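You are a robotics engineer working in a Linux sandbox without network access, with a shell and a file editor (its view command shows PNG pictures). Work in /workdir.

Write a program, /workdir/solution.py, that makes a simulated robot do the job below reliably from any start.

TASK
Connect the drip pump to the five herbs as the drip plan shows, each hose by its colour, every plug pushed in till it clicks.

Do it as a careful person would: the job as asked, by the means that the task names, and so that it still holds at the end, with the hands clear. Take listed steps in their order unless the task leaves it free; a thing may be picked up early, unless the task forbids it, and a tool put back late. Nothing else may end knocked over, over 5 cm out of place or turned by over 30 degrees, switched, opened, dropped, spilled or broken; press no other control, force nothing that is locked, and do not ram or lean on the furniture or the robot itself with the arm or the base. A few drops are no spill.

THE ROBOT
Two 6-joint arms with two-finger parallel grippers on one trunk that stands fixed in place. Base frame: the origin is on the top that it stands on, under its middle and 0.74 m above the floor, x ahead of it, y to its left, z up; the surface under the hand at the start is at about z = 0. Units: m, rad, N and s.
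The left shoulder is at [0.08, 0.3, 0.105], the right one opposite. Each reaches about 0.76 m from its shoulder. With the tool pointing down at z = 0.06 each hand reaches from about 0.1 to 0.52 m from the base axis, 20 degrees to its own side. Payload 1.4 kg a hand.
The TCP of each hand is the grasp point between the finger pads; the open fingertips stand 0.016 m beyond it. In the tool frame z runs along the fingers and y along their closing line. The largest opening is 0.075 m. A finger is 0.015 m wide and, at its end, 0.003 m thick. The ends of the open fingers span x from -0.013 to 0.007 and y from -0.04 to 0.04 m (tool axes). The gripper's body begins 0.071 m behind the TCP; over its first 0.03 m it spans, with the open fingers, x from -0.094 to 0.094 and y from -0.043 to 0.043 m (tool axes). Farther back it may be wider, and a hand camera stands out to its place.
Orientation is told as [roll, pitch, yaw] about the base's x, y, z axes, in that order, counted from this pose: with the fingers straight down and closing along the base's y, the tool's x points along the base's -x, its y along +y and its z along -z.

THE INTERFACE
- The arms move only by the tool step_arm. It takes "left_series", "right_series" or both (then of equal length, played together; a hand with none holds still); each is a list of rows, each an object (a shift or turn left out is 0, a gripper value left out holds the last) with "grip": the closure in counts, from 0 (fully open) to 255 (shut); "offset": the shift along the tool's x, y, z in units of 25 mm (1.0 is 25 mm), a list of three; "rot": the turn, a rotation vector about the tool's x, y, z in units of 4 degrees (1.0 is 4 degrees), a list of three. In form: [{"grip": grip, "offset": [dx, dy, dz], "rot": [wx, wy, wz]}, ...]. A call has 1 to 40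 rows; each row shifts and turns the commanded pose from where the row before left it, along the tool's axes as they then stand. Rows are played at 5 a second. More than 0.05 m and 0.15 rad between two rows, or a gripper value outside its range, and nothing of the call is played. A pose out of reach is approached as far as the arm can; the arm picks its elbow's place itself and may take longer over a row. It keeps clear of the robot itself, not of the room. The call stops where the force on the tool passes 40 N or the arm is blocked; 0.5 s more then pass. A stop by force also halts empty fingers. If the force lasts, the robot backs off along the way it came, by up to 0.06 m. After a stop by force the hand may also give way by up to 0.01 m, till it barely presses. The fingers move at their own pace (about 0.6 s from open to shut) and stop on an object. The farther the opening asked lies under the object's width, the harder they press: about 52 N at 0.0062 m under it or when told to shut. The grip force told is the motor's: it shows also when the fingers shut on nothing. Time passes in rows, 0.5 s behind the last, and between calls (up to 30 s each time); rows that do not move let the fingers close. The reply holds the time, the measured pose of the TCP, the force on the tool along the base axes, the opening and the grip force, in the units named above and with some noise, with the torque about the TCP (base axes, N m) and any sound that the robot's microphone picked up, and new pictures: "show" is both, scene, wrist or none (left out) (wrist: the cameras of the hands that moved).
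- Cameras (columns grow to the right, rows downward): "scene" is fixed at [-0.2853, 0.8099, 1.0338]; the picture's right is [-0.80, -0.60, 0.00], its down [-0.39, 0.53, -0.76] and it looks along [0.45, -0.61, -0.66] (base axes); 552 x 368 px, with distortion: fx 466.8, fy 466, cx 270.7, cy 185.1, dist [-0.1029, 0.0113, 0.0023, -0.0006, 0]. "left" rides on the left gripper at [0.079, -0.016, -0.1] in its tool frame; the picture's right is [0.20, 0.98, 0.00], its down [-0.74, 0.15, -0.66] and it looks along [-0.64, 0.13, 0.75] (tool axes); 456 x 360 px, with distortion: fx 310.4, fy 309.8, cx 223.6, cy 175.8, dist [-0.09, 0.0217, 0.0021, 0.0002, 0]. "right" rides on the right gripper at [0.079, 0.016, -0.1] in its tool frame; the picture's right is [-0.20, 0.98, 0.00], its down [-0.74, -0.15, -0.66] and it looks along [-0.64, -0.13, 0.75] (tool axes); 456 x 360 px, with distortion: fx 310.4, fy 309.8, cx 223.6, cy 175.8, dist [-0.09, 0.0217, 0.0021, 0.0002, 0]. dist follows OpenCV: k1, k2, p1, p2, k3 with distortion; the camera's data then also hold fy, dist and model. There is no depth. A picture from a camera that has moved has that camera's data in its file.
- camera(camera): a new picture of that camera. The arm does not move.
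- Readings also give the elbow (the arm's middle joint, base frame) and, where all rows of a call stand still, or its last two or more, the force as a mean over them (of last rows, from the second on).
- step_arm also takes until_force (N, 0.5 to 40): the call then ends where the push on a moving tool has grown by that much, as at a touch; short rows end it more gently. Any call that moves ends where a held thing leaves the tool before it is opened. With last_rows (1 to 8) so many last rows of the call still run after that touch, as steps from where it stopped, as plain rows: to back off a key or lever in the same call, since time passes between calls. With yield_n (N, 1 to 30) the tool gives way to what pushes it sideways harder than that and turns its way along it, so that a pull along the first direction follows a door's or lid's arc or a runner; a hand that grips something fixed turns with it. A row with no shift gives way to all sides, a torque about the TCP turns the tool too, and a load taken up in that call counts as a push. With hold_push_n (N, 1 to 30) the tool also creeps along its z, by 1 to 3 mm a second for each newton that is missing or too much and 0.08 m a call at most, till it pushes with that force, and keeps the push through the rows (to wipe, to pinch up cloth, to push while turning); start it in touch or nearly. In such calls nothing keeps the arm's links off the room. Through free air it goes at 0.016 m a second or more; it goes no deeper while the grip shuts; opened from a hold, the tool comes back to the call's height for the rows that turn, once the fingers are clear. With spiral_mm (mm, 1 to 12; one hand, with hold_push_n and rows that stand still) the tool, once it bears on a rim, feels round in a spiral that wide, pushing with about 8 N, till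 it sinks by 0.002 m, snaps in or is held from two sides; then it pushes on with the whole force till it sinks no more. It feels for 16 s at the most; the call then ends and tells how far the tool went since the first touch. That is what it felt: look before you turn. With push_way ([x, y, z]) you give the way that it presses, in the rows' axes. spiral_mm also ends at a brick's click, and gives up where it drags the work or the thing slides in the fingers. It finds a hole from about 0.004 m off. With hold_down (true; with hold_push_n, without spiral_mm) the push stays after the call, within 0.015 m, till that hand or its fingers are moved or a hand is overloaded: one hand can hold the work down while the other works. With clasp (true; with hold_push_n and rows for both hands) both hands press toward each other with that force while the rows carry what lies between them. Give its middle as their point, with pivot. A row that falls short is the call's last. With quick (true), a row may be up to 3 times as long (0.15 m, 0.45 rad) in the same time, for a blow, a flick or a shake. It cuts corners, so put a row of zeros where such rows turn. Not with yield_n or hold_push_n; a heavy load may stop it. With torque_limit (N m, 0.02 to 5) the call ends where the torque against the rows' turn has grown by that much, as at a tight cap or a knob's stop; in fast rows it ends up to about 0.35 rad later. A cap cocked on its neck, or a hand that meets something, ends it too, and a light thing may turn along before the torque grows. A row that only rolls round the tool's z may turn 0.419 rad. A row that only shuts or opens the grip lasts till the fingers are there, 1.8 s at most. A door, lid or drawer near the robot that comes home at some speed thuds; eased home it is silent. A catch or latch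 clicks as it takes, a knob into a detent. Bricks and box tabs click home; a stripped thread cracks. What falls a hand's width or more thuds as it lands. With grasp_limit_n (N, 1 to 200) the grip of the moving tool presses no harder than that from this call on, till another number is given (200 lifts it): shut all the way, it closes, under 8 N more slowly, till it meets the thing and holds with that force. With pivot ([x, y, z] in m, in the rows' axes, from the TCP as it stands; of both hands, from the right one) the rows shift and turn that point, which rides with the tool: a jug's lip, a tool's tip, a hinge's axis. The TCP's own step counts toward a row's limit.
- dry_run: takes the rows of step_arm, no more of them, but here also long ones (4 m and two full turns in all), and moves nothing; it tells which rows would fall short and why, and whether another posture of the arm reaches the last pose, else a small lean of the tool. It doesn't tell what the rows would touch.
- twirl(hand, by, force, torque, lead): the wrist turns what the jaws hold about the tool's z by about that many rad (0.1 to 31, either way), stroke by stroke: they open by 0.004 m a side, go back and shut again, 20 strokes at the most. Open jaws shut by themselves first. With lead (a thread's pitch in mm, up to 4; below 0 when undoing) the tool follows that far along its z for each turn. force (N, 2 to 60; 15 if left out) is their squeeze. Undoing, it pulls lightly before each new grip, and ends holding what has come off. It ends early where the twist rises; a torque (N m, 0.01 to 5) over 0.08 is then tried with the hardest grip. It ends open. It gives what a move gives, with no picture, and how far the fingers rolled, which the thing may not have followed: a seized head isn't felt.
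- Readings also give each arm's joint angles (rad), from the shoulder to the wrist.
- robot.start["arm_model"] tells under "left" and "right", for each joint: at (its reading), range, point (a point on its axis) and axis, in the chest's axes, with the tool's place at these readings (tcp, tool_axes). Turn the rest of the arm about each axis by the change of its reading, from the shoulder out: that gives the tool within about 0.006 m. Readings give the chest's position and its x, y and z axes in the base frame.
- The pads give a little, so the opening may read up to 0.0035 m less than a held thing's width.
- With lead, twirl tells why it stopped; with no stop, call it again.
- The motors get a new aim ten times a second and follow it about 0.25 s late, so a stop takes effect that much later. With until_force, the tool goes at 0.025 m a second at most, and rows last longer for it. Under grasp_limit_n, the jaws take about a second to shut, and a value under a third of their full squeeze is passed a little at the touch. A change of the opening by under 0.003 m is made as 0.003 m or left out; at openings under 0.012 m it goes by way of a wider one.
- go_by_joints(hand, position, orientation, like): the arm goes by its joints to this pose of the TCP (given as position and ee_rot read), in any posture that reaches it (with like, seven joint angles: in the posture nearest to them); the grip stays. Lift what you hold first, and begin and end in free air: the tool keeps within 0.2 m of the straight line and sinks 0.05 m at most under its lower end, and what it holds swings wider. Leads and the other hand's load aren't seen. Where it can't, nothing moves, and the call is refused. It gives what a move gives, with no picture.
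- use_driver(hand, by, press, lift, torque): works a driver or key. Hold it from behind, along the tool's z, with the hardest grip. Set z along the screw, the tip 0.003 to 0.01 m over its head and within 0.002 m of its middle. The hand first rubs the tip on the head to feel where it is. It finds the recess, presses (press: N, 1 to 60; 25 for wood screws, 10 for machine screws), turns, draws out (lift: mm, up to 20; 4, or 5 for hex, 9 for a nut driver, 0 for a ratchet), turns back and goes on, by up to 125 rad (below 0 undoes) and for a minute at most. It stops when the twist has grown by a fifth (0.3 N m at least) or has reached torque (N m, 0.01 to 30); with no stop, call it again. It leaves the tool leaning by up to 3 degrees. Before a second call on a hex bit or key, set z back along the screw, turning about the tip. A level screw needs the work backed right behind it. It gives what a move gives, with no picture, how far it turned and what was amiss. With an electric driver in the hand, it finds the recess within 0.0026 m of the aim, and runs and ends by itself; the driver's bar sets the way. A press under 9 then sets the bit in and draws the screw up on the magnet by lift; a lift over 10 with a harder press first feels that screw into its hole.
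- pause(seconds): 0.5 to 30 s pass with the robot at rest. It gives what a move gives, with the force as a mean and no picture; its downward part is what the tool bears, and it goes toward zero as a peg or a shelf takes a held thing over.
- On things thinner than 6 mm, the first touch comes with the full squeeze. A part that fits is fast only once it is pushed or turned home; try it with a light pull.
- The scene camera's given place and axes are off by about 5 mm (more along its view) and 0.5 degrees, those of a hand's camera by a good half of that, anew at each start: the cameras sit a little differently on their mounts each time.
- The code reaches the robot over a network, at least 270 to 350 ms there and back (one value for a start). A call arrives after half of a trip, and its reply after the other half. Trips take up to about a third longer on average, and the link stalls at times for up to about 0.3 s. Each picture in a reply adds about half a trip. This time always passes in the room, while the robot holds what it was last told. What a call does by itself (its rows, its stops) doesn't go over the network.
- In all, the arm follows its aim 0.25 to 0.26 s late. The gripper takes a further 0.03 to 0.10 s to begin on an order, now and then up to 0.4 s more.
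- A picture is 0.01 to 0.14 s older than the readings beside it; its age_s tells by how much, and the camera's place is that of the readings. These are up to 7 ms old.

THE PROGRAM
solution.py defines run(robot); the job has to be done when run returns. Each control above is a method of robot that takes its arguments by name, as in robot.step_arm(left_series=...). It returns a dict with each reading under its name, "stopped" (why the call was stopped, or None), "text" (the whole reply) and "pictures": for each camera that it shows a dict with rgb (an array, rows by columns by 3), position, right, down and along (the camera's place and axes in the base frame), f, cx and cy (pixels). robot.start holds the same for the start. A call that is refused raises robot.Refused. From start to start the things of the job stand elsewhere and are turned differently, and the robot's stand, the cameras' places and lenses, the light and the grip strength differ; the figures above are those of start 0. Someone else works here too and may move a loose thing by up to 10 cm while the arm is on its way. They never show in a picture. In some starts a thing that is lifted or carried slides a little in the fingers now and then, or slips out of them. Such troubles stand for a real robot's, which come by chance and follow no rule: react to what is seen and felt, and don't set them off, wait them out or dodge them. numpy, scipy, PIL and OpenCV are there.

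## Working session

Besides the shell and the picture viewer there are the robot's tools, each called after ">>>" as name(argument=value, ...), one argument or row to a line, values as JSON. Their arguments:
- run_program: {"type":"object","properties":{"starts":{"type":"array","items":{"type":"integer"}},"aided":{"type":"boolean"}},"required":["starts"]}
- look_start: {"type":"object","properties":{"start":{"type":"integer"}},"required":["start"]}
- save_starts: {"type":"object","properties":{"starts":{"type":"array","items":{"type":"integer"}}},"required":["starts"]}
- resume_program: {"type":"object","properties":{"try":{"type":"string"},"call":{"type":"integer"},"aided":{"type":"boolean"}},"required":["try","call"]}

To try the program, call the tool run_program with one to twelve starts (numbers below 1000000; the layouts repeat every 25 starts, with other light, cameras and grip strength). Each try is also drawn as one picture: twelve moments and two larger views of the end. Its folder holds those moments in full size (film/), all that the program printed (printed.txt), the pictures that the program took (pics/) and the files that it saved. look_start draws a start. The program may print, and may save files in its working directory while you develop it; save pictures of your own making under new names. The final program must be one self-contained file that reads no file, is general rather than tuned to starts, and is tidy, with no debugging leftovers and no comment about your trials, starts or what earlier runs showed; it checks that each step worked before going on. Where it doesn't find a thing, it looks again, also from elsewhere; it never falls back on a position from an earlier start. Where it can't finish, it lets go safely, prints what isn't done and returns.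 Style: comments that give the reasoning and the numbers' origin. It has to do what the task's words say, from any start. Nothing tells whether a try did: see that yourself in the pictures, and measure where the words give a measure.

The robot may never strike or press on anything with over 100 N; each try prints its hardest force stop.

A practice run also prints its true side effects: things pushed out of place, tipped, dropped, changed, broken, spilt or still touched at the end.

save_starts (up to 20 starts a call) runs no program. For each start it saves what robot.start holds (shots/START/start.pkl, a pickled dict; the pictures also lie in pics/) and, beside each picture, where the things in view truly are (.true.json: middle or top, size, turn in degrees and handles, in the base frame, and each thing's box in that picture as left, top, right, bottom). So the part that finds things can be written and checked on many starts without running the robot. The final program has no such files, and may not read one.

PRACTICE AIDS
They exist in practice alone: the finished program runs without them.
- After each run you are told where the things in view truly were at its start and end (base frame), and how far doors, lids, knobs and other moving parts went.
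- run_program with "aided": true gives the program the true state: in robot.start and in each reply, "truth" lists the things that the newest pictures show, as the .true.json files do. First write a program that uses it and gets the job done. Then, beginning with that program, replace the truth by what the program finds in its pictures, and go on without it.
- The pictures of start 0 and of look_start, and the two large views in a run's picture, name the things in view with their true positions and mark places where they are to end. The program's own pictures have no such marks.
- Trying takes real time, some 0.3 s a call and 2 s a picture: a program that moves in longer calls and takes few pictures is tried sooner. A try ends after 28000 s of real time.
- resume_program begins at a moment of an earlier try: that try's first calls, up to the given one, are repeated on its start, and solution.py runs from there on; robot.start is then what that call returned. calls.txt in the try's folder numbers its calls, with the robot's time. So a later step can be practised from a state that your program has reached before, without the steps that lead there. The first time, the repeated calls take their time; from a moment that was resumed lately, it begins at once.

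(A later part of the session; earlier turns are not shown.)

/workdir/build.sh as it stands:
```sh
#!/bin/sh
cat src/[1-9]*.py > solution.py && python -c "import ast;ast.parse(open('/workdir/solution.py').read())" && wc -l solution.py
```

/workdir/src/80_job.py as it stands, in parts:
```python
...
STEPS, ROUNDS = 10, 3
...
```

```bash
cd /workdir && cat src/60_hand.py
```

```text
# ---------------------------------------------------------------------------- handling one plug

# Around a plug the fingers open only this far, so as not to take a neighbouring hose with it.
AJAR = 0.023
# Grips in N. The pads' friction is about 1, so the table turns a plug in a loose grip, and a light
# one slips at some 15 N, long before a snagged hose tears. Only the push needs the full one.
LOOSE, LIGHT, FULL = 1.5, 8, 200
# From this tilt the camera sees a plug's pin over its barrel, and the wrist can take most headings.
STEEP = np.radians(22)
# At the sockets' height the hand can lean back this far before its camera nears the table.
FLATTEST = np.radians(55)
# A plug whose pin has found the hole stops this far short of home, till it is pushed hard.
DETENT = 0.005


class Grasp:
    """Where a plug's middle sits in the tool frame, and which way its pin points there."""

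    def __init__(self, seat, axis, reverse=False, roll=0.0):
        self.seat, self.axis, self.reverse, self.roll = seat, axis, reverse, roll

    @classmethod
    def planned(cls, tilt=TILT, roll=0.0, reverse=False, depth=0.0055, room=0.0055):
        """The hand leans back by tilt and sideways by roll. The pads take the barrel's rear half and
        reach depth below its middle, or as far as the lower finger can with that much room."""
        up = np.array([-np.sin(tilt), 0, -np.cos(tilt)])
        forward = np.array([-np.cos(tilt), 0, np.sin(tilt)])
        if roll:
            depth = min(depth, (room - 0.011 * abs(np.sin(roll))) / np.cos(roll))
        return cls(np.array([0.007, 0, 0.016]) + depth * up + (0.004 + 0.003 * np.cos(tilt)) * forward,
                   -forward if reverse else forward, reverse, roll)

    @property
    def tilt(self):
        forward = -self.axis if self.reverse else self.axis
        return np.arctan2(forward[2], -forward[0])

    def laid_down(self, plug=None):
        """How the hand stands to lay down its load, or a plug that it is yet to take with this grasp.
        However that sits, the fingers and the camera clear the table."""
        pitch = (-plug.pitch if self.reverse else plug.pitch) if plug else 0
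        return Grasp.planned(np.clip(self.tilt - pitch, 0, TILT), reverse=self.reverse, depth=0.002)

    def measured(self, plug, tool):
        """This grasp as it turned out, from the plug's pose and the tool's."""
        return Grasp(tool[1].T @ (plug.place - tool[0]), tool[1].T @ plug.axis, self.reverse)

    def pose(self, place, yaw):
        """The tool's pose with the plug lying level at this place."""
        up = np.cross(self.axis, [0, -1.0 if self.reverse else 1.0, 0])
        up /= np.linalg.norm(up)
        axes = turn(yaw * UP) @ turn([self.roll, 0, 0]) @ np.array([self.axis, np.cross(up, self.axis), up])
        return place - axes @ self.seat, axes

    def plug(self, colour, tool):
        return Plug(colour, tool[0] + tool[1] @ self.seat, tool[1] @ self.axis)


def flattening(tilt):
    """The grasps by way of which a plug held at this tilt is pressed flat. A larger step than these
    would push it up between the fingers instead of turning it."""
    return [Grasp.planned(step, depth=0.007) for step in (0, TILT / 2, TILT) if step > tilt + 0.07 or step == TILT]


def show(p): return '%s %s yaw %.0f pitch %.1f q %.2f' % (p.colour, np.round(p.place * 1000), np.degrees(p.yaw), np.degrees(p.pitch), getattr(p, 'quality', 0))  #DBG
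def showg(g): return 'seat %s tilt %.1f skew %.1f roll %.0f%s' % (np.round(g.seat * 1000, 1), np.degrees(g.tilt), np.degrees(g.axis[1]), np.degrees(g.roll), ' rev' * g.reverse)  #DBG
  #DBG
  #DBG
class Hand:
    """What one arm can do with a plug."""

    def __init__(self, rig, arm):
        self.rig, self.arm = rig, arm
        self.grasp = None               # set while something is between the shut fingers
        self.sockets = {}               # where this hand's camera saw the sockets from close by

    def posture(self, grasp, plug, room=0.005):
        """The posture for this grasp of a plug on the table, if it can be had from above with that
        much room. Where room is asked for, the joints keep 0.15 rad in reserve, too."""
        rig, arm = self.rig, self.arm
        place, axes = grasp.pose(plug.place, plug.yaw)
        q, miss = arm.reach(place, axes)
        reserve = np.minimum(q - arm.limits[:, 0], arm.limits[:, 1] - q).min()
        if miss > 0.002 or room and reserve < 0.15 or rig.clearance(arm, q, AJAR)[0] < room:
            return None
        above, miss = arm.solve(place + 0.05 * UP, axes, q)
        if miss > 0.01 or rig.clearance(arm, above, AJAR)[0] < room - 0.004:
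            return None
        points = arm.outline(q, AJAR)
        if points[4:, 2].min() < 0.003:
            return None
        points = points[:14]            # the fingers; points between their corners count, too
        between = (points[:, None] + np.linspace(0, 1, 5)[:, None, None, None] * (points - points[:, None]))
        return q if rig.panel.plug_clearance(between.reshape(-1, 3)) > room - 0.001 else None

    def twist(self, place, yaw):
        """How far a heading is from that of the arm, seen from above, when it reaches for a place."""
        return abs(wrap(yaw - self.arm.bearing(place)))

    def can_get_to(self, grasp, plug):
        """As posture, but also asks the robot, for which the other arm has to make way."""
        q = self.posture(grasp, plug)
        if q is None:
            return False
        rig = self.rig
        tether, rig.tether = rig.tether, None       # the way there is made with empty hands
        rig.park(rig.other(self.arm))
        path, rig.tether = rig.route(self.arm, q), tether
        return path is not None

    def serves(self, index, grasp=Grasp.planned(), room=0.001):
        """Whether a plug held like this can be pushed home in that socket."""
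        panel = self.rig.panel
        q, miss = self.arm.reach(*grasp.pose(panel.socket(index) - BARREL_HALF * panel.inward, panel.yaw))
        return miss < 0.002 and self.rig.clearance(self.arm, q, AJAR)[0] > room

    def hover(self, grasp, plug, opening=AJAR):
        """Go above a plug and look at it, steeply if possible, so that its pin shows."""
        rig, arm = self.rig, self.arm
        q = arm.reach(*grasp.pose(plug.place, plug.yaw))[0]
        for tilt in np.linspace(min(STEEP, grasp.tilt), grasp.tilt, 3):
            place, axes = Grasp.planned(tilt, grasp.roll, grasp.reverse).pose(plug.place, plug.yaw)
            above, miss = arm.solve(place + 0.055 * UP, axes, q)
            if miss < 0.01:
                break
        rig.tag = "hover"  #DBG
        return rig.travel(arm, rig.raised(arm, above, 0.0, 0.01), grip=grip_for(opening), rest=2, look=True)

    def approach(self, grasp, plug, height):
        """Bring the fingers to this height over their place at the plug."""
        if self.posture(grasp, plug, room=0.0) is None:
            raise Trouble(f"the {plug.colour} plug does not lie where it can be taken like this")
        place, axes = grasp.pose(plug.place, plug.yaw)
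        # Fingers that touch something are not corrected: pressing would make them slide on closing.
        return self.rig.settle(self.arm, place + height * UP, axes, 0.002, tries=2 if height else 1)

    def squeeze(self, force):
        """A weak grip stalls where the fingertips rub on the table, so it is only eased afterwards."""
        for limit in sorted({FULL, force}, reverse=True):
            self.rig.follow(self.arm, [], grip=SHUT, rest=1, grasp_limit_n=limit)

    def shut_on(self, grasp, plug, force):
        self.rig.tag = "shut"  #DBG
        self.squeeze(force)
        if not self.holds_plug():
            print("   gap", self.arm.opening)  #DBG
            raise Trouble(f"the fingers did not close on the {plug.colour} plug alone")
        # Closing centres the plug between the fingers and turns it square to them.
        self.grasp = grasp.measured(plug, self.arm.pose)
        self.grasp.seat[1] = self.grasp.axis[1] = 0
        self.grasp.axis /= np.linalg.norm(self.grasp.axis)
        print("   expect ", showg(self.grasp), "gap", self.arm.opening)  #DBG

    def holds_plug(self):
        return 0.0125 < self.arm.opening < 0.018      # the pads give, so a barrel reads 0.0145

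    def pick(self, grasp, plug):
        """Take a plug from the table, starting from hover."""
        self.rig.tag = "near"  #DBG
        self.approach(grasp, plug, 0.018)
        if not grasp.reverse and abs(plug.pitch) < 0.35:
            # A last look, in nearly the final posture, takes out what the calibration has missed.
            # That is mostly sideways, by the wrist's play.
            view, aside = self.rig.look(self.arm), heading(plug.yaw + np.pi / 2)
            near = max((fit_plug(view, plug.shifted(step * aside), np.array([0.002, 0.002, 0.0012, 0.04, 0.02]))
                        for step in (0, -0.007, 0.007)), key=lambda fit: fit.quality)
            print("   near", show(near))  #DBG
            if near.quality > 0.38:
                plug, off = near, abs((near.place - plug.place) @ aside)
                if off > 0.003:
                    self.approach(grasp, plug, 0.018)
        self.rig.tag = "down"  #DBG
        miss = self.approach(grasp, plug, 0)
        print("   miss", np.round(miss * 1000, 1))  #DBG
        self.shut_on(grasp, plug, LIGHT)

    def lower(self, place, axes, height=0.08):
        rig, arm = self.rig, self.arm
        rig.tag = "put"  #DBG
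        rig.travel(arm, arm.reach(place + 0.02 * UP, axes)[0], height)
        rig.slide(arm, place, axes, rest=1, step=0.007)

    def put_down(self, spot, height=0.08):
        self.lower(*self.grasp.laid_down().pose(spot.place, spot.yaw), height)
        self.let_go()

    def press_flat(self, spot):
        """Turn a steeply taken plug in the fingers to the tilt that the panel needs, by pressing it
        on a bare spot of the table. It is never let go, as its hose would swing it round."""
        rig, arm = self.rig, self.arm
        for i, flat in enumerate(flattening(self.grasp.tilt)):
            place, axes = flat.pose(spot.place, spot.yaw)
            if i:
                rig.slide(arm, place + 0.008 * UP, axes, rest=1)
            else:
                self.lower(place + 0.007 * UP, axes)
            # Straight down the arm gives 0.25 mm per newton, so this presses with some 12 N.
            rig.tag = "flat"  #DBG
            rig.slide(arm, place - 0.003 * UP, axes, rest=2, step=0.005, grip=SHUT, grasp_limit_n=LOOSE)
            print("   pressed", np.round((arm.pose[0] - place) * 1000, 1), "grip", rig.reply[arm.name + "_grasp_force"], "F", np.round(arm.force), [(t["centre"][2], t["tilt"]) for t in rig.reply.get("truth", []) if t["name"] == spot.colour + " plug" and np.linalg.norm(t["centre"] - spot.place) < 0.04])  #DBG
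            self.shut_on(flat, Plug(spot.colour, flat.plug(None, arm.pose).place, spot.axis), LIGHT)
            rig.slide(arm, place + 0.01 * UP, axes)

    def let_go(self):
        rig, arm = self.rig, self.arm
        self.grasp = rig.tether = None
        rig.follow(arm, [], grip=grip_for(AJAR), rest=1)
        place, axes = arm.pose
        rig.tag = "away"  #DBG
        rig.slide(arm, place + 0.035 * UP - 0.012 * rig.panel.inward, axes, rest=1)

    def before(self, socket, gap, shift=np.zeros(3)):
        """The tool's pose with the pin's end that far in front of a socket."""
        panel = self.rig.panel
        return self.grasp.pose(socket - (PIN_END + gap) * panel.inward + shift, panel.yaw)

    def line_up(self, colour, index, taken):
        """Measure the socket and the plug, which may have slid since it was taken, in one picture."""
        rig, arm, panel = self.rig, self.arm, self.rig.panel
        socket = panel.socket(index)
        # From a little below and aside the camera sees the whole ring over the plug.
        place, axes = self.before(socket, 0.012, -0.012 * UP - 0.0067 * arm.side * panel.left)
        rig.tag = "carry"  #DBG
        if np.linalg.norm(place - arm.pose[0]) > 0.04:
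            rig.travel(arm, arm.reach(place + 0.012 * UP - 0.008 * panel.inward, axes)[0])
        self.squeeze(FULL)
        rig.tag = "low"  #DBG
        rig.settle(arm, place, axes, 0.003, tries=2)
        if not self.holds_plug():
            raise Trouble(f"the {colour} plug has slipped from the fingers")
        view = rig.look(arm)
        # Its distance hardly shows from behind. A carried plug ends some 4 mm back from where it was taken.
        guess, spread = taken.plug(colour, view.tool), np.array([0.001, 0.0007, 0.0015, 0.012, 0.008])
        guess = guess.shifted(-0.004 * guess.axis)
        plug = fit_plug(view, guess, spread, True)
        if plug.quality < 0.43:         # weak for a plug in hand: it may have slid out of that range
            slid = max((fit_plug(view, guess.shifted(ahead * guess.axis + up * UP), spread, True)
                        for ahead in (-0.008, -0.003, 0.003, 0.008) for up in (-0.005, 0.002)), key=lambda fit: fit.quality)
            print("   slid?", "q %.2f -> %.2f" % (plug.quality, slid.quality), np.round((slid.place - guess.place) * 1000, 1))  #DBG
            if slid.quality > plug.quality + 0.04:
                plug = slid
        # From behind the pitch shows only to 2 degrees, so only a clear change is believed.
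        turned = fit_plug(view, plug, np.array([0.001, 0.0004, 0.0012, 0.012, 0.1]), True)
        print("   in hand", showg(taken.measured(plug, view.tool)), "q %.2f" % plug.quality, "turned %.1f q %.2f" % (np.degrees(turned.pitch - plug.pitch), turned.quality), self.truth(view, plug))  #DBG
        if abs(turned.pitch - plug.pitch) > np.radians(4.5) and turned.quality > plug.quality + 0.03:
            plug = turned
        self.grasp = taken.measured(plug, view.tool)
        offset, quality = fit_sockets(view, panel, socket[None], np.array([0.001, 0.003, 0.003]))
        print("   ring", np.round(offset * 1000, 1), "q %.2f" % quality)  #DBG
        self.sockets[index] = socket + offset * (quality > 0.3)
        # The tank's and the plants' room is drawn generously, and 4 mm of that may be used up.
        if plug.quality < 0.33 or not self.serves(index, self.grasp, -0.004):
            raise Trouble(f"the {colour} plug sits badly in the fingers")
        return self.sockets[index]

    def truth(self, view, plug):  #DBG
        T = [t for t in self.rig.reply.get("truth", []) if t["name"] == plug.colour + " plug"]  #DBG
        if not T: return ""  #DBG
        t = min(T, key=lambda t: np.linalg.norm(t["centre"] - plug.place))  #DBG
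        mid = np.array(t["centre"]) - 0.0035 * plug.axis - [0.4305 - self.rig.panel.middle[0], 0, 0]  #DBG
        return "ERR %s pitch %.1f" % (np.round((plug.place - mid) * 1000), np.degrees(plug.pitch) - t.get("tilt", 90) + 90)  #DBG
  #DBG
    def feel_into(self, socket, shift):
        """Let the pin find the hole, starting that far off it. Returns whether it seems to have."""
        rig, arm = self.rig, self.arm
        rig.tag = "before"  #DBG
        rig.settle(arm, *self.before(socket, 0.007, shift), 0.0012)
        rig.tag = "spiral"  #DBG
        reply = rig.step(arm, [{}] * 3, hold_push_n=8, spiral_mm=4, push_way=self.grasp.axis.tolist())
        rig.reset_aim(arm)
        went = np.array(reply.get(f"the {arm.name} tool went since the first touch", np.zeros(3)))
        print("   spiral", "sank" if "sank" in (reply["stopped"] or "") else reply["stopped"], self.tell(socket), np.round(went * 1000, 1))  #DBG
        # On the panel's face the give of wrist and pads comes to 3.5 mm at most, and the pin slides off.
        sunk = reply["stopped"] or went @ rig.panel.inward > 0.0038
        return "snap" in rig.heard or sunk and self.astray(socket) < 0.009

    def astray(self, socket):
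        """How far the pin's end seems to be from a socket's axis."""
        plug = self.grasp.plug(None, self.arm.pose)
        return np.linalg.norm(np.cross(plug.place + PIN_END * plug.axis - socket, self.rig.panel.inward))

    def tell(self, socket, bend=0):  #DBG
        place, axes = self.arm.true_pose(self.arm.q - bend)  #DBG
        tip = place + axes @ (self.grasp.seat + PIN_END * self.grasp.axis)  #DBG
        twist = turn_vector(axes @ self.before(socket, 0)[1].T)  #DBG
        return "tip %s twist %s F %s %s" % (np.round((tip - socket) * 1000, 1), np.round(np.degrees(twist), 1), np.round(self.arm.force), self.rig.heard)  #DBG
  #DBG
    def push(self, socket, forces):
        """Push with these forces in turn till the plug clicks. It jams when tilted by 4 degrees and
        the wrist is soft, so each joint is commanded beyond its place by what the force bends it."""
        rig, arm, panel = self.rig, self.arm, self.rig.panel
        pin = self.grasp.seat + PIN_END * self.grasp.axis
        straight = self.before(socket, 0)[1]
        bend, trim = np.zeros(6), np.zeros(3)

        def press(force, leans):
            nonlocal bend, trim
            place, axes = arm.true_pose(arm.q - bend)
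            tip, path = place + axes @ pin, []
            for lean in leans + [np.zeros(3)]:
                goal = turn(trim + lean) @ straight
                q = arm.solve(tip - goal @ pin, goal, arm.q)[0]
                _, _, points, directions = arm.chain(q)
                lever = np.cross(directions, tip - points) @ panel.inward
                # The robot stops when a joint trails its command by 0.4 rad.
                torque = lever * min(force, 0.34 / np.abs(lever / Arm.STIFFNESS).max())
                bend = Arm.FLEX * torque
                path += [q + torque / Arm.STIFFNESS + bend] * (2 if leans else 1)
            rig.follow(arm, path, rest=1, step=0.012)
            left = turn_vector(straight @ arm.true_pose(arm.q - bend)[1].T)
            trim = np.clip(trim + 0.4 * left, -0.06, 0.06)
            print("     F", force, "rock" * bool(leans), self.tell(socket, bend), np.round(np.degrees(trim), 1))  #DBG

        rig.tag = "push"  #DBG
        # Friction holds a slightly cocked pin; rocking by 3 degrees walks it in.
        rocking = [0.05 * way for way in (UP, panel.left, -UP, -panel.left)]
        try:
            for force, leans in [(f, leans) for f in forces for leans in ([[], rocking] if f > 15 else [[]])]:
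                if "snap" in rig.heard or not self.holds_plug():
                    break
                press(force, leans)
            press(2, [])                # enough to stay put while the fingers open
        except Trouble as trouble:      # the stop has taken the force off
            print(f"The push ended early: {trouble}.")
        return "snap" in rig.heard

    def insert(self, colour, index):
        """Push the plug in hand into its socket. Returns whether it clicked; if not, it is in the hole."""
        taken, panel = self.grasp, self.rig.panel
        # The wrist dips under the push, so the pin finds the hole from 1 mm below to 4 mm above, and
        # from 1.5 mm aside. Further tries start around that; the wrist's play is mostly to the middle.
        for outward, up in ((0.0005, 0.0025), (0.002, 0.004), (-0.001, 0.001), (0.002, 0.0), (-0.001, 0.005)):
            socket = self.line_up(colour, index, taken)
            self.rig.heard = ""
            if self.feel_into(socket, outward * self.arm.side * panel.left + up * UP) or not self.draw_back():
                # Push fits take up to 25 N. More than 21 N takes a flatter hand than the table allows.
                if self.push(socket, (4, 10, 16, 21)):
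                    return True
                # A pin that isn't in its hole slides off under the push.
                if not self.holds_plug() or self.astray(socket) < 0.005 or not self.draw_back():
                    return False
        raise Trouble(f"the {colour} plug does not find its hole")

    def draw_back(self):
        """Take the pin off the panel. Returns False if it sticks in a hole."""
        rig, arm, panel = self.rig, self.arm, self.rig.panel
        rig.tag = "out"  #DBG
        for _ in range(2):
            plug = self.grasp.plug(None, arm.pose)
            if panel.gap(plug.place) > PIN_END + 0.004:
                break
            rig.slide(arm, *self.grasp.pose(plug.place - 0.014 * panel.inward, panel.yaw), rest=2, step=0.008)
            print("   out lag", np.round(arm.command - arm.q, 3), self.tell(plug.place + PIN_END * plug.axis))  #DBG
            if np.abs(arm.command - arm.q).max() > 0.06:        # some 6 N bend the wrist that far
                rig.reset_aim(arm)
                return False
        return True

    def press_home(self, colour, index):
        """Take a plug that sits in its hole anew, square to the socket and with the hand flatter,
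        which shortens the wrist's lever by a quarter, and push hard. Returns whether it clicked."""
        rig, arm, panel = self.rig, self.arm, self.rig.panel
        socket = self.sockets.get(index, panel.socket(index))
        plug = Plug(colour, socket - (BARREL_HALF + DETENT) * panel.inward, panel.inward)
        grasp = Grasp.planned(FLATTEST, depth=0.007)
        place, axes = grasp.pose(plug.place, plug.yaw)
        rig.tag = "regrasp"  #DBG
        if self.grasp:
            self.grasp = None
            rig.follow(arm, [], grip=grip_for(AJAR), rest=1)
        else:
            rig.travel(arm, arm.reach(place + 0.03 * UP, axes)[0], grip=grip_for(AJAR))
            rig.settle(arm, place + 0.018 * UP, axes, 0.002, tries=2)
        miss = rig.settle(arm, place, axes, 0.0012)
        print("   regrasp miss", np.round(miss * 1000, 1))  #DBG
        rig.look(arm)  #DBG
        self.shut_on(grasp, plug, FULL)
        rig.heard = ""
        clicked = self.push(socket, (5, 11, 17, 22, 26, 30))
        self.let_go()
        return clicked
```

```bash
cd /workdir && sed -n 1,290p src/80_job.py
```

```text
# ---------------------------------------------------------------------------- the job

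# Left-hand poses (x, y, z, yaw and tilt in degrees), mirrored for the right hand, that show the
# table and the sockets with every joint in several positions. The first three have open fingers.
SURVEY = [(0.20, 0.20, 0.12, -50, 6), (0.20, 0.30, 0.10, -30, 0), (0.22, 0.36, 0.08, 17, 0),
          (0.20, 0.30, 0.15, 10, 15), (0.32, 0.30, 0.08, 0, 40), (0.26, 0.20, 0.13, -35, 15),
          (0.17, 0.12, 0.19, -65, 20), (0.26, -0.04, 0.08, -60, 38), (0.26, 0.00, 0.14, -5, 20),
          (0.32, 0.04, 0.08, 0, 40), (0.22, 0.04, 0.14, 45, 12), (0.27, 0.27, 0.10, 55, 30)]
# Places to look at when a plug isn't where it was expected; each view covers about 0.3 m.
SEARCH = [np.array([x, y, 0.0]) for x in (0.33, 0.18) for y in (-0.48, -0.24, 0.0, 0.24, 0.48)]
# How far the hand may lean sideways to get at a plug, in degrees: readily, and if it has to.
EASY_ROLLS, HARD_ROLLS = [0, 12], [22, 30]

# A plug takes one step if all goes well, and some four if it has to be drawn out and handed over.
STEPS, ROUNDS = 10, 3


class Job:
    def __init__(self, robot):
        self.rig = Rig(robot)
        self.hands = [Hand(self.rig, arm) for arm in self.rig.arms]
        self.plan = {}
        self.expected = {}      # for each socket of the plan: where its plug was last seen or taken
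        self.clicked = set()    # the sockets whose plugs were heard to click
        self.missed = 0         # how often in a row the plug at hand could not be taken
        self.awkward = set()    # the sockets whose plugs have given trouble

    @property
    def panel(self):
        return self.rig.panel

    # ------------------------------------------------------------------ looking

    def tour(self, arm, lift):
        """The survey's pictures of one arm, taken that much higher."""
        views = []
        self.rig.tag = "survey"  #DBG
        for i, (x, y, z, yaw, tilt) in enumerate(SURVEY):
            q, _ = arm.reach(np.array([x, y * arm.side, z + lift]),
                             hand_axes(np.radians(yaw) * arm.side, np.radians(tilt)))
            with tolerating("Leaving out a picture"):
                views.append(self.rig.travel(arm, q, 0.07, grip=OPEN if i < 3 else SHUT, rest=2, look=True))
        colours = [colour for colour in map(View.table_colour, views) if colour is not None]
        if len(views) < len(SURVEY) - 3 or not colours:
            raise Trouble(f"the {arm.name} hand's camera has seen too little")
        arm.table_colour = np.median(colours, axis=0)
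        return views

    def survey(self):
        """Calibrate both arms and find the panel; returns the plugs seen."""
        rig = self.rig
        for arm in rig.arms:            # the hands start over the racks, close to the plan's board
            with tolerating("Drawing back all the same"):
                rig.slide(arm, np.array([0.27, 0.28 * arm.side, 0.16]), hand_axes(0, np.radians(12)), rest=2)
            rig.reset_aim(arm)
        for lift in (0.0, 0.015, 0.03):
            with tolerating("Looking round again"):
                for arm in rig.arms:
                    arm.calibration = Arm.PRIOR.copy()
                adjustment = Adjustment(rig.arms, [view for arm in rig.arms for view in self.tour(arm, lift)],
                                        rig.panel)
                errors = adjustment.run()
                print("fit", np.round(errors, 2), adjustment.panel.middle, adjustment.panel.yaw)  #DBG
                if max(errors) > 0.7:   # twice what the marks' grain leaves
                    raise Trouble("the pictures do not agree")
                rig.panel = adjustment.panel
                return adjustment.plugs
        raise Trouble("the arms could not be calibrated")

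    def read_plan(self):
        self.rig.tag = "plan"  #DBG
        for tilt, aside in ((59, 0.18), (56, 0.18), (62, 0.18), (59, 0.12)):
            for arm in sorted(self.rig.arms, key=lambda arm: arm.parked):
                # From up here the whole plan fits between the fingertips and the picture's edge.
                place = np.array([0.2, self.panel.middle[1] + aside * arm.side, 0.38])
                q, _ = arm.reach(place, hand_axes(-2.4 * aside * arm.side, np.radians(tilt)))
                with tolerating("Looking at the plan from elsewhere"):
                    plan = read_plan(self.rig.travel(arm, q, grip=SHUT, rest=2, look=True), self.panel)
                    if plan:
                        return plan
        raise Trouble("the drip plan could not be read")

    def views_of(self, place):
        """Pictures of a place from above, each from another side."""
        rig = self.rig
        for arm in sorted(rig.arms, key=lambda arm: arm.parked):
            bearing = arm.bearing(place)
            for yaw in (0.6 * bearing, 0.6 * bearing + 0.9 * arm.side, 0.6 * bearing - 0.9 * arm.side):
                # This puts the place 0.3 m from the camera, just short of the open fingertips.
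                axes = hand_axes(yaw, np.radians(10))
                q, miss = arm.reach(place * [1, 1, 0] - 0.07 * heading(yaw) + 0.15 * UP, axes)
                if miss < 0.02 and rig.clearance(arm, q, 0.075)[0] > 0.02:
                    rig.tag = "find"  #DBG
                    rig.park(rig.other(arm))
                    path = rig.route(arm, q)
                    if path:
                        yield rig.follow(arm, path, grip=OPEN, rest=1, look=True)

    def loose_plugs(self, view, index):
        """The plugs on the table that may be the one for this socket, the likeliest first."""
        colour, other = self.hose_of(index)
        plugs = [plug for plug in find_plugs(view, colour, self.panel) if self.panel.gap(plug.place) > 0]
        if other in self.panel.seated:      # seen from above, a seated plug seems to lie on the table
            seated = self.panel.socket(other) - np.outer([0.005, 0.025], self.panel.inward)
            width = 2 * BARREL_R * view.focal / np.linalg.norm(seated[0] - view.place)
            plugs = [plug for plug in plugs
                     if np.linalg.norm(view.project(seated) - plug.pixel, axis=1).min() > width]
        else:                           # of two loose ends, each points to its own socket's side
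            side = np.sign(SOCKETS[index] - SOCKETS[other]) * self.panel.left
            plugs = [plug for plug in plugs if np.linalg.norm(plug.place - self.expected[index])
                     < np.linalg.norm(plug.place - self.expected[other]) + 0.3 * plug.axis @ side]
        return sorted(plugs, key=lambda plug: np.linalg.norm(plug.place - self.expected[index])
                      + 0.1 * (3 - plug.barrel - plug.pin - plug.collar))

    def find(self, index):
        """The loose plug for a socket, as it lies now; None if it isn't on the open table."""
        colour, other = self.hose_of(index)
        expected, views = self.expected[index], []

        def sighting(place, count):
            for view in itertools.islice(self.views_of(place), count):
                views.append(view)
                for plug in self.loose_plugs(view, index):
                    return plug
            return None

        places = sorted(SEARCH, key=lambda place: np.linalg.norm(place - expected))
        for place, count in [(expected, 3)] + [(place, 1) for place in places]:
            plug = sighting(place, count)
            if plug and not (plug.whole and plug.range < 0.38):     # too far off to tell its way
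                self.expected[index] = plug.place
                plug = sighting(plug.place, 3)
            self.expected[index] = plug.place if plug else expected
            if plug:
                print("  found", show(plug), "match %.2f %.2f %.2f" % (plug.barrel, plug.pin, plug.collar), "moved %.0f" % (1000 * np.linalg.norm(plug.place - expected)))  #DBG
                return self.triangulate(plug) if index in self.awkward else plug
        # It is hidden or off the table, beyond the last of its hose that shows.
        stretches = [stretch.place for view in views for stretch in find_hose(view, colour, self.panel)]
        spans = [np.linalg.norm(place - self.expected[other]) for place in stretches]
        self.expected[index] = max(((span, place) for span, place in zip(spans, stretches) if 0.1 < span < HOSE_LENGTH),
                                   key=lambda item: item[0], default=(0, expected))[1]
        print("  not found; hose ends at", np.round(self.expected[index] * 1000), len(stretches))  #DBG
        return None

    def triangulate(self, plug):
        """One view misplaces a plug that doesn't lie on the table, so look from two more sides."""
        views = (view for view in self.views_of(plug.place) if np.linalg.norm(view.place - plug.view.place) > 0.08)
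        views = [plug.view, *itertools.islice(views, 2)]
        if len(views) > 1:
            found = locate_plug(views, plug)
            print("  located", show(found), np.round(found.shares, 2), self.hands[0].truth(None, found))  #DBG
            if found.aloft and sorted(found.shares)[-2] > 0.55:
                return found
        return plug

    # ------------------------------------------------------------------ planning

    def hose_of(self, index):
        """The colour that belongs in a socket, and the socket of that hose's other end."""
        return next((colour, sum(ends) - index) for colour, ends in self.plan.items() if index in ends)

    def grasps(self, plug, hands, tilts, rolls, **options):
        """Hands and grasps that can take a plug, in the order of these rolls (degrees) and tilts.
        Next to the panel or to an arm's foot the hand has to lean away."""
        for roll in np.radians([way * roll for roll in rolls for way in ((1, -1) if roll else (1,))]):
            for tilt in tilts:
                grasp = Grasp.planned(tilt, roll, **options)
                for hand in sorted(hands, key=lambda hand: hand.arm.parked):
                    if hand.can_get_to(grasp, plug):
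                        yield hand, grasp

    def choose(self, plug, index, setbacks):
        """A hand and grasp for a plug, a spot to take it to, if any, and whether that hand goes on
        to the socket. For that it has to reach the socket and take the plug from behind."""
        servers = [hand for hand in self.hands if hand.serves(index)]
        others = [hand for hand in self.hands if hand not in servers]
        if plug.pitch > np.radians(45):
            # Its hose lets a rearing plug yield by 25 degrees, so the heading can partly suit the arm.
            suits = heading(np.mean([hand.arm.bearing(plug.place) for hand in servers or others]))
            aside = np.cross(UP, plug.axis + 0.4 * suits)
            plug.axis = np.cross(np.cross(aside, plug.axis), aside)
            plug.axis /= np.linalg.norm(plug.axis)
        if setbacks % 2 == 0 and not plug.aloft:        # after a setback the other way gets its turn
            for hand, grasp in self.grasps(plug, servers, [TILT], [0]):
                return hand, grasp, None, True
        fallback = None
        for rolls in (EASY_ROLLS, HARD_ROLLS):
            for hands, reverse in ((servers, False), (others, False), (servers, True), (others, True)):
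                onward = hands is servers and not reverse
                tilts = np.array([STEEP, STEEP / 3, TILT])
                if plug.aloft:          # as far as the hand can, it follows the plug's pitch
                    tilts = [*np.clip(tilts + (-plug.pitch if reverse else plug.pitch), 0, FLATTEST), TILT, STEEP]
                # Pressing flat pushes the plug further up between the fingers, so that needs room.
                ways = self.grasps(plug, hands, dict.fromkeys(tilts), rolls, reverse=reverse,
                                   depth=0.003 if onward and not plug.aloft else 0.0055)
                for hand, grasp in itertools.islice(ways, 1):
                    spot = (self.pressing_spot(hand, grasp, plug) if onward
                            else self.handover_spot(hand, grasp, plug, index, servers))
                    if spot:
                        return hand, grasp, spot, onward
                    fallback = fallback or (hand, grasp)
        if fallback:                    # at least nearer to the socket
            nearer = Plug(plug.colour, self.panel.socket(index) - 0.17 * self.panel.inward, plug.axis)
            hand, grasp = fallback
            return hand, grasp, self.resting_spot(hand, grasp.laid_down(plug), nearer), False
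        return None

    def lies_open(self, plug):
        """Whether some hand can readily take a plug."""
        return any(hand.posture(Grasp.planned(tilt, way * np.radians(roll), reverse), plug) is not None
                   for roll in EASY_ROLLS for way in (1, -1) for tilt in (STEEP, STEEP / 3, TILT)
                   for reverse in (False, True) for hand in self.hands)

    def spots(self, colour, near, yaw, view=None):
        """Places and headings on the open table, within the tether's reach. First come those nearest
        to a place and to yaw(places), and on which a view shows no other hose."""
        places = np.array([(x, y, BARREL_R) for x in np.arange(0.18, 0.35, 0.015)
                           for y in np.arange(-0.48, 0.49, 0.015)])
        places = places[self.rig.within_tether(places, 0.05)]
        yaws = np.radians(np.arange(-135, 136, 15))
        # A turn by 0.1 rad counts like a shift by 0.01 m, and a hose in the way like 0.2 m.
        cost = (np.linalg.norm(places - near, axis=1)[:, None]
                + 0.1 * np.abs(wrap(yaws - np.reshape(yaw(places), (-1, 1)))))
        if view and len(places):
            taken = np.max([shade for name, shade in view.shades.items() if name != colour], axis=0)
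            taken = cv2.GaussianBlur(taken, (0, 0), 0.01 * view.focal / 0.28)
            for along in (-0.018, 0, 0.018):
                points = places[:, None] + along * heading(yaws, 0 * yaws).T
                pixels = view.project(points.reshape(-1, 3)).reshape(*cost.shape, 2).astype(np.float32)
                cost += 0.4 * cv2.remap(taken, pixels, None, cv2.INTER_LINEAR, borderValue=0.15)
        tried = []
        for i, k in zip(*np.unravel_index(np.argsort(cost, axis=None), cost.shape)):
            if not any(k == j and np.linalg.norm(places[i] - place) < 0.04 for place, j in tried):
                tried.append((places[i], k))
                yield Plug(colour, places[i], heading(yaws[k]))

    def pressing_spot(self, hand, grasp, plug):
        """Where a hand can press a plug flat, with the wrist well inside its range."""
        steps = flattening(-np.inf if plug.aloft else grasp.tilt)
        return next((spot for spot in self.spots(plug.colour, plug.place, lambda _: plug.yaw, plug.view)
                     if hand.twist(spot.place, spot.yaw) < np.radians(60)
                     and all(hand.posture(step, spot, 0.02) is not None for step in steps)), None)

    def handover_spot(self, hand, grasp, plug, index, servers):
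        """Where a hand can leave a plug for one that seats it. Once let go, the plug turns to point
        away from the hose's other end, give or take the 25 degrees left here of the wrist's 110."""
        end, socket = self.expected[self.hose_of(index)[1]], self.panel.socket(index)
        # Pushed far back along itself, the hose would kink.
        span = min(np.linalg.norm(plug.place - end), np.linalg.norm(socket - end)) - 0.08

        def away(places):
            return np.arctan2(*(places - end).T[1::-1])

        for spot in self.spots(plug.colour, socket - 0.17 * self.panel.inward, away, plug.view):
            sprung = Plug(plug.colour, spot.place, heading(away(spot.place)))
            takers = [server for server in servers if server.twist(spot.place, sprung.yaw) < np.radians(85)]
            if (takers and abs(wrap(spot.yaw - sprung.yaw)) < np.radians(50)
                    and np.linalg.norm(spot.place - end) > span
                    and hand.posture(grasp.laid_down(plug), spot, 0.015) is not None
                    and any(taker.posture(Grasp.planned(STEEP), sprung, 0.015) is not None for taker in takers)):
                return spot
        return None

    def resting_spot(self, hand, grasp, plug):
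        """The spot nearest to a place and heading where a hand can lay down what it holds."""
        for spot in self.spots(plug.colour, plug.place, lambda _: plug.yaw):
            if hand.posture(grasp, spot, 0.02) is not None:
                return spot
        raise Trouble(f"there is no room to lay the {plug.colour} hose down")

    # ------------------------------------------------------------------ doing

    def tether(self, index):
        """Keep the hand within the hose's length of its other end, if that is plugged in."""
        other = self.hose_of(index)[1]
        anchor = self.panel.socket(other) - 0.04 * self.panel.inward
        self.rig.tether = (anchor, HOSE_LENGTH + 0.02) if other in self.panel.seated else None

    def moved(self, index, place):
        """Note that a plug was taken to this place, drawing its hose's other end after it."""
        other = self.hose_of(index)[1]
        self.expected[index] = place
        span = self.expected[other] - place
        if other not in self.panel.seated:
            self.expected[other] = place + span * min(1.0, 0.42 / np.linalg.norm(span))

    def tug(self, index, plug):
        """Draw a plug that can't be taken, or isn't on the table, into the open by its hose."""
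        colour, other = self.hose_of(index)
        end = plug.place if plug else self.expected[index]
```

```bash
cd /workdir && sed -n 291,543p src/80_job.py
```

```text
        def holds(view, near, hands):
            """Ways to take the hose, those nearest to a place and clear of other hoses first."""
            stretches = [s for s in find_hose(view, colour, self.panel)
                         if np.linalg.norm([s.place - end, s.place - self.expected[other]], axis=1).min() > 0.05]
            for stretch in sorted(stretches, key=lambda s: np.linalg.norm(s.place - near) + 0.15 * s.crowding):
                for way in (stretch.axis, -stretch.axis):
                    stretch = Plug(colour, stretch.place, way)
                    for hand, grasp in self.grasps(stretch, hands, np.radians([15]), EASY_ROLLS, depth=0.002, room=HOSE_R):
                        yield hand, grasp, stretch

        for share in (0.2, 0.55, 0.2, 0.8):
            view = next(self.views_of(end + share * (self.expected[other] - end)), None)
            hold = next(holds(view, end, self.hands), None) if view else None
            # Where a hose arches, it seems to lie elsewhere till the camera is in line with it.
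            for _ in range(3 if hold else 0):
                hand, grasp, stretch = hold
                print("  tug", hand.arm.name, show(stretch), showg(grasp))  #DBG
                hold = next((h for h in holds(hand.hover(grasp, stretch), stretch.place, [hand])
                             if h[2].axis @ stretch.axis > 0.5), None)
                if not hold:
                    break
                if np.linalg.norm(hold[2].place - stretch.place) < 0.02:
                    return self.draw(*hold, end, index)
        raise Trouble(f"the {colour} hose cannot be reached")

    def draw(self, hand, grasp, stretch, end, index):
        rig, arm = self.rig, hand.arm
        tail = np.linalg.norm(stretch.place - end)
        # Toward the robot and along the hose, so that the plug has to follow.
        ideal = stretch.shifted(0.06 * (stretch.place - end) / tail - 0.15 * self.panel.inward)
        self.tether(index)
        if rig.tether:                  # only the hose that is seen to be there can be counted on
            anchor, length = rig.tether
            rig.tether = anchor, min(length, np.linalg.norm(stretch.place - anchor) + 0.07)
        spot = self.resting_spot(hand, grasp.laid_down(), ideal)
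        rig.tag = "hose"  #DBG
        hand.approach(grasp, stretch, 0.018)
        rig.look(arm)  #DBG
        hand.approach(grasp, stretch, 0)
        hand.squeeze(LIGHT / 2)         # a hose that is held fast then runs through the fingers
        print("   gap", arm.opening, "to", show(spot))  #DBG
        if not 0.6 * 2 * HOSE_R < arm.opening < 1.4 * 2 * HOSE_R:
            raise Trouble(f"the fingers did not close on the {stretch.colour} hose alone")
        hand.grasp = grasp
        hand.put_down(spot, 0.05)
        self.moved(index, spot.place + tail * (end - spot.place) / np.linalg.norm(end - spot.place) * [1, 1, 0])

    def pick_up(self, hand, grasp, plug, index):
        """Look at a plug once more from close by, as it may have been moved meanwhile, and take it."""
        if plug.aloft:                  # up there it has no neighbours, and its place is less sure
            seen = locate_plug(plug.views + [hand.hover(grasp, plug, AJAR + 0.01)], plug)
            print("   seen aloft", show(seen), np.round(seen.shares, 2), hand.truth(None, seen))  #DBG
            if seen.shares[-1] < 0.45 or np.linalg.norm(seen.place - plug.place) > 0.02:
                raise Trouble(f"the {plug.colour} plug is not where it was seen")
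            axis = seen.axis - np.cross(UP, heading(plug.yaw)) * (np.cross(UP, heading(plug.yaw)) @ seen.axis)
            trusted = axis @ heading(plug.yaw) > 0 and seen.axis @ plug.axis > 0.7
            return hand.pick(grasp, Plug(plug.colour, seen.place, axis / np.linalg.norm(axis) if trusted else plug.axis))
        view = hand.hover(grasp, plug)
        seen = [p for p in self.loose_plugs(view, index)
                if np.linalg.norm(p.place - plug.place) < 0.03 and abs(p.axis @ plug.axis) > 0.8]
        print("   seen", [show(p) for p in seen])  #DBG
        if seen:
            plug = Plug(plug.colour, seen[0].place, seen[0].axis * np.sign(seen[0].axis @ plug.axis))
        if not grasp.reverse:           # this also finds white, which may not show in the hand's shadow
            fit = fit_plug(view, plug, np.array([0.003, 0.0015 if seen else 0.003, 0.0015, 0.08, 0.08]))
            print("   fit ", show(fit), hand.truth(view, fit))  #DBG
            if fit.quality > 0.38:
                plug, seen = fit, True
        if not seen:
            raise Trouble(f"the {plug.colour} plug is not where it was seen")
        hand.pick(grasp, plug)

    def fetch(self, index, setbacks):
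        """Bring a loose plug to its socket, or at least to where it is easier to take."""
        plug = self.find(index)
        if not plug and self.standing_out(index) is not None:       # it stayed there when it slipped
            self.panel.seated[index] = self.hose_of(index)[0]
            return
        self.tether(index)
        way = self.choose(plug, index, setbacks) if plug and self.missed < 2 else None
        self.rig.tether = None
        if not way:
            self.missed = 0
            return self.tug(index, plug)
        hand, grasp, spot, onward = way
        print("  take", hand.arm.name, showg(grasp), "onward" if onward else "hand over", spot and show(spot), "t %.0f" % self.rig.reply["time"])  #DBG
        self.missed += 1
        self.pick_up(hand, grasp, plug, index)
        self.missed = 0
        self.tether(index)
        if spot:
            self.moved(index, spot.place)
            if not onward:
                return hand.put_down(spot)
            hand.press_flat(spot)
        self.moved(index, self.panel.socket(index) - 0.06 * self.panel.inward)
        clicked = hand.insert(plug.colour, index)
        self.panel.seated[index] = plug.colour
        if clicked:
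            self.clicked.add(index)
            hand.let_go()
        elif hand.press_home(plug.colour, index):
            self.clicked.add(index)

    def standing_out(self, index):
        """Look at a socket: how far its plug is short of home, or None if it holds no such plug."""
        panel, colour = self.panel, self.hose_of(index)[0]
        plug = Plug(colour, panel.socket(index) - (BARREL_HALF + DETENT / 2) * panel.inward, panel.inward)
        for hand in sorted(self.hands, key=lambda hand: hand.arm.parked):
            if hand.serves(index):
                view = hand.hover(Grasp.planned(), plug, 0.075)
                self.rig.log[-1]["tag"] = "check"  #DBG
                seen = fit_plug(view, plug, np.array([0.002, 0.002, 0.0004, 0.02, 0.01]))
                share = PlugPatch(view, colour, seen.place).match(seen.place, seen.axis)[0]
                print("  check", index, show(seen), "out %.1f share %.2f" % ((panel.gap(seen.place) - BARREL_HALF) * 1000, share), hand.truth(view, seen))  #DBG
                ring = fit_sockets(view, panel, panel.socket(index)[None], np.array([0.002, 0.002, 0.001]))[1]
                print("    ring q %.2f" % ring)  #DBG
                # A bare ring shows 0.7 of its edges or more, one with a plug in it about 0.3.
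                if ring < 0.6 and (seen.quality > 0.5 or seen.quality > 0.35 and share > 0.5):
                    return panel.gap(seen.place) - BARREL_HALF
        return None

    def finish_plug(self, index, setbacks):
        """Push home a plug that sits in its hole without having clicked, with each hand in turn."""
        colour, out = self.hose_of(index)[0], self.standing_out(index)
        if out is None:
            del self.panel.seated[index]
            raise Trouble(f"the {colour} plug has dropped out of its socket")
        hands = [hand for hand in self.hands if hand.serves(index)]
        # One that looks home and has withstood the hardest push has clicked unheard.
        if not (setbacks and out < DETENT / 3 or hands[setbacks % len(hands)].press_home(colour, index)):
            raise Trouble(f"the {colour} plug does not click")
        self.clicked.add(index)

    def empty_hands(self, index):
        """After trouble: lay down what is held, away from the panel, and open the fingers."""
        for hand in self.hands:
            with tolerating("Letting go where the hand is"):
                if hand.grasp and hand.holds_plug() and index not in self.panel.seated:
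                    colour = self.hose_of(index)[0]
                    if hand.draw_back():
                        spot = self.resting_spot(hand, hand.grasp.laid_down(), hand.grasp.plug(colour, hand.arm.pose))
                        self.moved(index, spot.place)
                        hand.put_down(spot)
                    else:
                        self.panel.seated[index] = colour
            with tolerating("The hand could not be lifted"):
                if hand.grasp or not hand.arm.parked and hand.arm.opening < AJAR - 0.002:
                    hand.let_go()
        self.rig.tether = None

    def seat(self, index):
        print("socket", index, self.hose_of(index)[0], "t %.0f" % self.rig.reply["time"])  #DBG
        setbacks = self.missed = 0
        for _ in range(STEPS):
            if index in self.clicked:
                return
            try:
                (self.finish_plug if index in self.panel.seated else self.fetch)(index, setbacks)
                setbacks = 0
            except Trouble as trouble:
                print(f"Trying again: {trouble}.")
                setbacks += 1
                self.awkward.add(index)
                self.empty_hands(index)

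    def check(self):
        """Hoses that cross may have pulled on plugs that were seated before."""
        for index in sorted(self.clicked, key=lambda index: SOCKETS[index]):
            with tolerating("Going by the click alone"):
                out = self.standing_out(index)
                if out is None or out > DETENT / 2:
                    self.clicked.remove(index)
                if out is None:
                    del self.panel.seated[index]

    def assign(self, plugs):
        """Settle which end of each hose goes where, and where to look for it first. Returns the sockets
        whose plugs were not seen to lie open."""
        doubtful = []
        for colour, (outlet, pot) in self.plan.items():
            # The end that lies toward the pot's side goes to the pot, so the hose makes no loop.
            side = np.sign(SOCKETS[pot]) * self.panel.left
            ends = sorted((plug for plug in plugs if plug.colour == colour), key=lambda p: p.place @ side)
            places = [plug.place for plug in ends]
            if not ends:
                places = [np.array([0.3, 0, 0]) + reach * side for reach in (-0.22, 0.22)]
            elif np.linalg.norm(places[0] - places[-1]) < 0.2:      # one end only: the hose runs back
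                places = sorted([places[0], places[0] - HOSE_LENGTH * np.sign(ends[0].axis @ side) * side],
                                key=lambda place: place @ side)
            for index, place in ((outlet, places[0]), (pot, places[-1])):
                self.expected[index] = place
                if not any(plug.place is place and self.lies_open(plug) for plug in ends):
                    doubtful.append(index)
        return doubtful

    def lay_open(self, index):
        """Draw a plug into the open while no hose is plugged in that this could pull out again."""
        print("open", index, self.hose_of(index)[0], "t %.0f" % self.rig.reply["time"])  #DBG
        for _ in range(3):
            with tolerating("Trying again"):
                plug = self.find(index)
                if plug and self.lies_open(plug):
                    return
                self.tug(index, plug)
            self.empty_hands(index)

    def connect(self):
        plugs = self.survey()
        print("plugs", [show(p) for p in plugs])  #DBG
        self.plan = self.read_plan()
        for index in self.assign(plugs):
            self.lay_open(index)
        # Hoses next to the panel go first, before seated ones hang over them.
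        hoses = sorted(self.plan.values(), key=lambda ends: min(self.panel.gap(self.expected[i]) for i in ends))
        for _ in range(ROUNDS):
            for outlet, pot in hoses:
                self.seat(pot)
                self.seat(outlet)
            self.check()
            if len(self.clicked) == 2 * len(hoses):
                break

    def stand_clear(self):
        for hand in self.hands:
            with tolerating("Lifting the hand instead"):
                self.rig.park(hand.arm)
            with tolerating("The hand stays where it is"):
                if not hand.arm.parked:
                    hand.let_go()

    def report(self):
        if not self.plan:
            print("Not done: no hose is connected.")
        for colour, (outlet, pot) in self.plan.items():
            for index, name in ((outlet, f"outlet {outlet + 1}"), (pot, f"pot {pot - len(OUTLETS) + 1} from the left")):
                if index not in self.clicked:
                    print(f"Not done: the {colour} hose has not clicked in at {name}.")
        if self.plan and len(self.clicked) == 2 * len(self.plan):
            print("All five hoses are connected as the plan shows.")


def run(robot):
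    job = Job(robot)
    try:  #DBG
        with tolerating("Giving up"):
            job.connect()
        job.stand_clear()
        job.report()
    finally:  #DBG
        builtins.print("clicked", sorted(job.clicked), "seated", sorted(job.panel.seated), "t %.0f" % job.rig.reply["time"])  #DBG
        pickle.dump((robot.start, job.rig.log), open("log.pkl", "wb"))  #DBG
```

```bash
cd /workdir && python - <<'E'
import re
p='src/80_job.py'
s=open(p).read()
s=s.replace('''STEPS, ROUNDS = 10, 3
''','''STEPS, ROUNDS = 10, 3
# The whole job takes some 1000 s. What has not worked in three times that long is left undone.
PATIENCE = 3000
''')
s=s.replace('''            if index in self.clicked:
                return
            try:''','''            if index in self.clicked or self.rig.reply["time"] > PATIENCE:
                return
            try:''')
open(p,'w').write(s)
E
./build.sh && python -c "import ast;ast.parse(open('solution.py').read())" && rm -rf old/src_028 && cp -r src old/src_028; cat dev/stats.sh
```

```text
1958 solution.py
#!/bin/sh
# usage: stats.sh RUN : troubles, spirals and pushes of a batch
cd /workdir/runs
cat $1_*/dbg.txt | grep -E "^(Trying|The |Letting|Not )" | sed -E 's/(red|green|blue|yellow|white) //; s/(left|right) //g; s/row [0-9]+//' | cut -c1-110 | sort | uniq -c | sort -rn
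echo spirals; cat $1_*/dbg.txt | grep "^   spiral" | awk '{k=$2; if(index($0,"snap"))k=k" snap"; c[k]++} END{for(k in c)print k,c[k]}'
echo pushes; for f in $1_*/dbg.txt; do awk -v f=$f '/spiral/{ph="1:"} /regrasp/{ph="2:"} /^     F/{ if(index($0,"snap") && !d && $2!=2){printf "%s%s%s ",ph,$2,($3=="rock"?"r":""); d=1} } /spiral|regrasp/{d=0; if(index($0,"snap")){printf "S ";d=1}} END{print " " f}' $f; done
```

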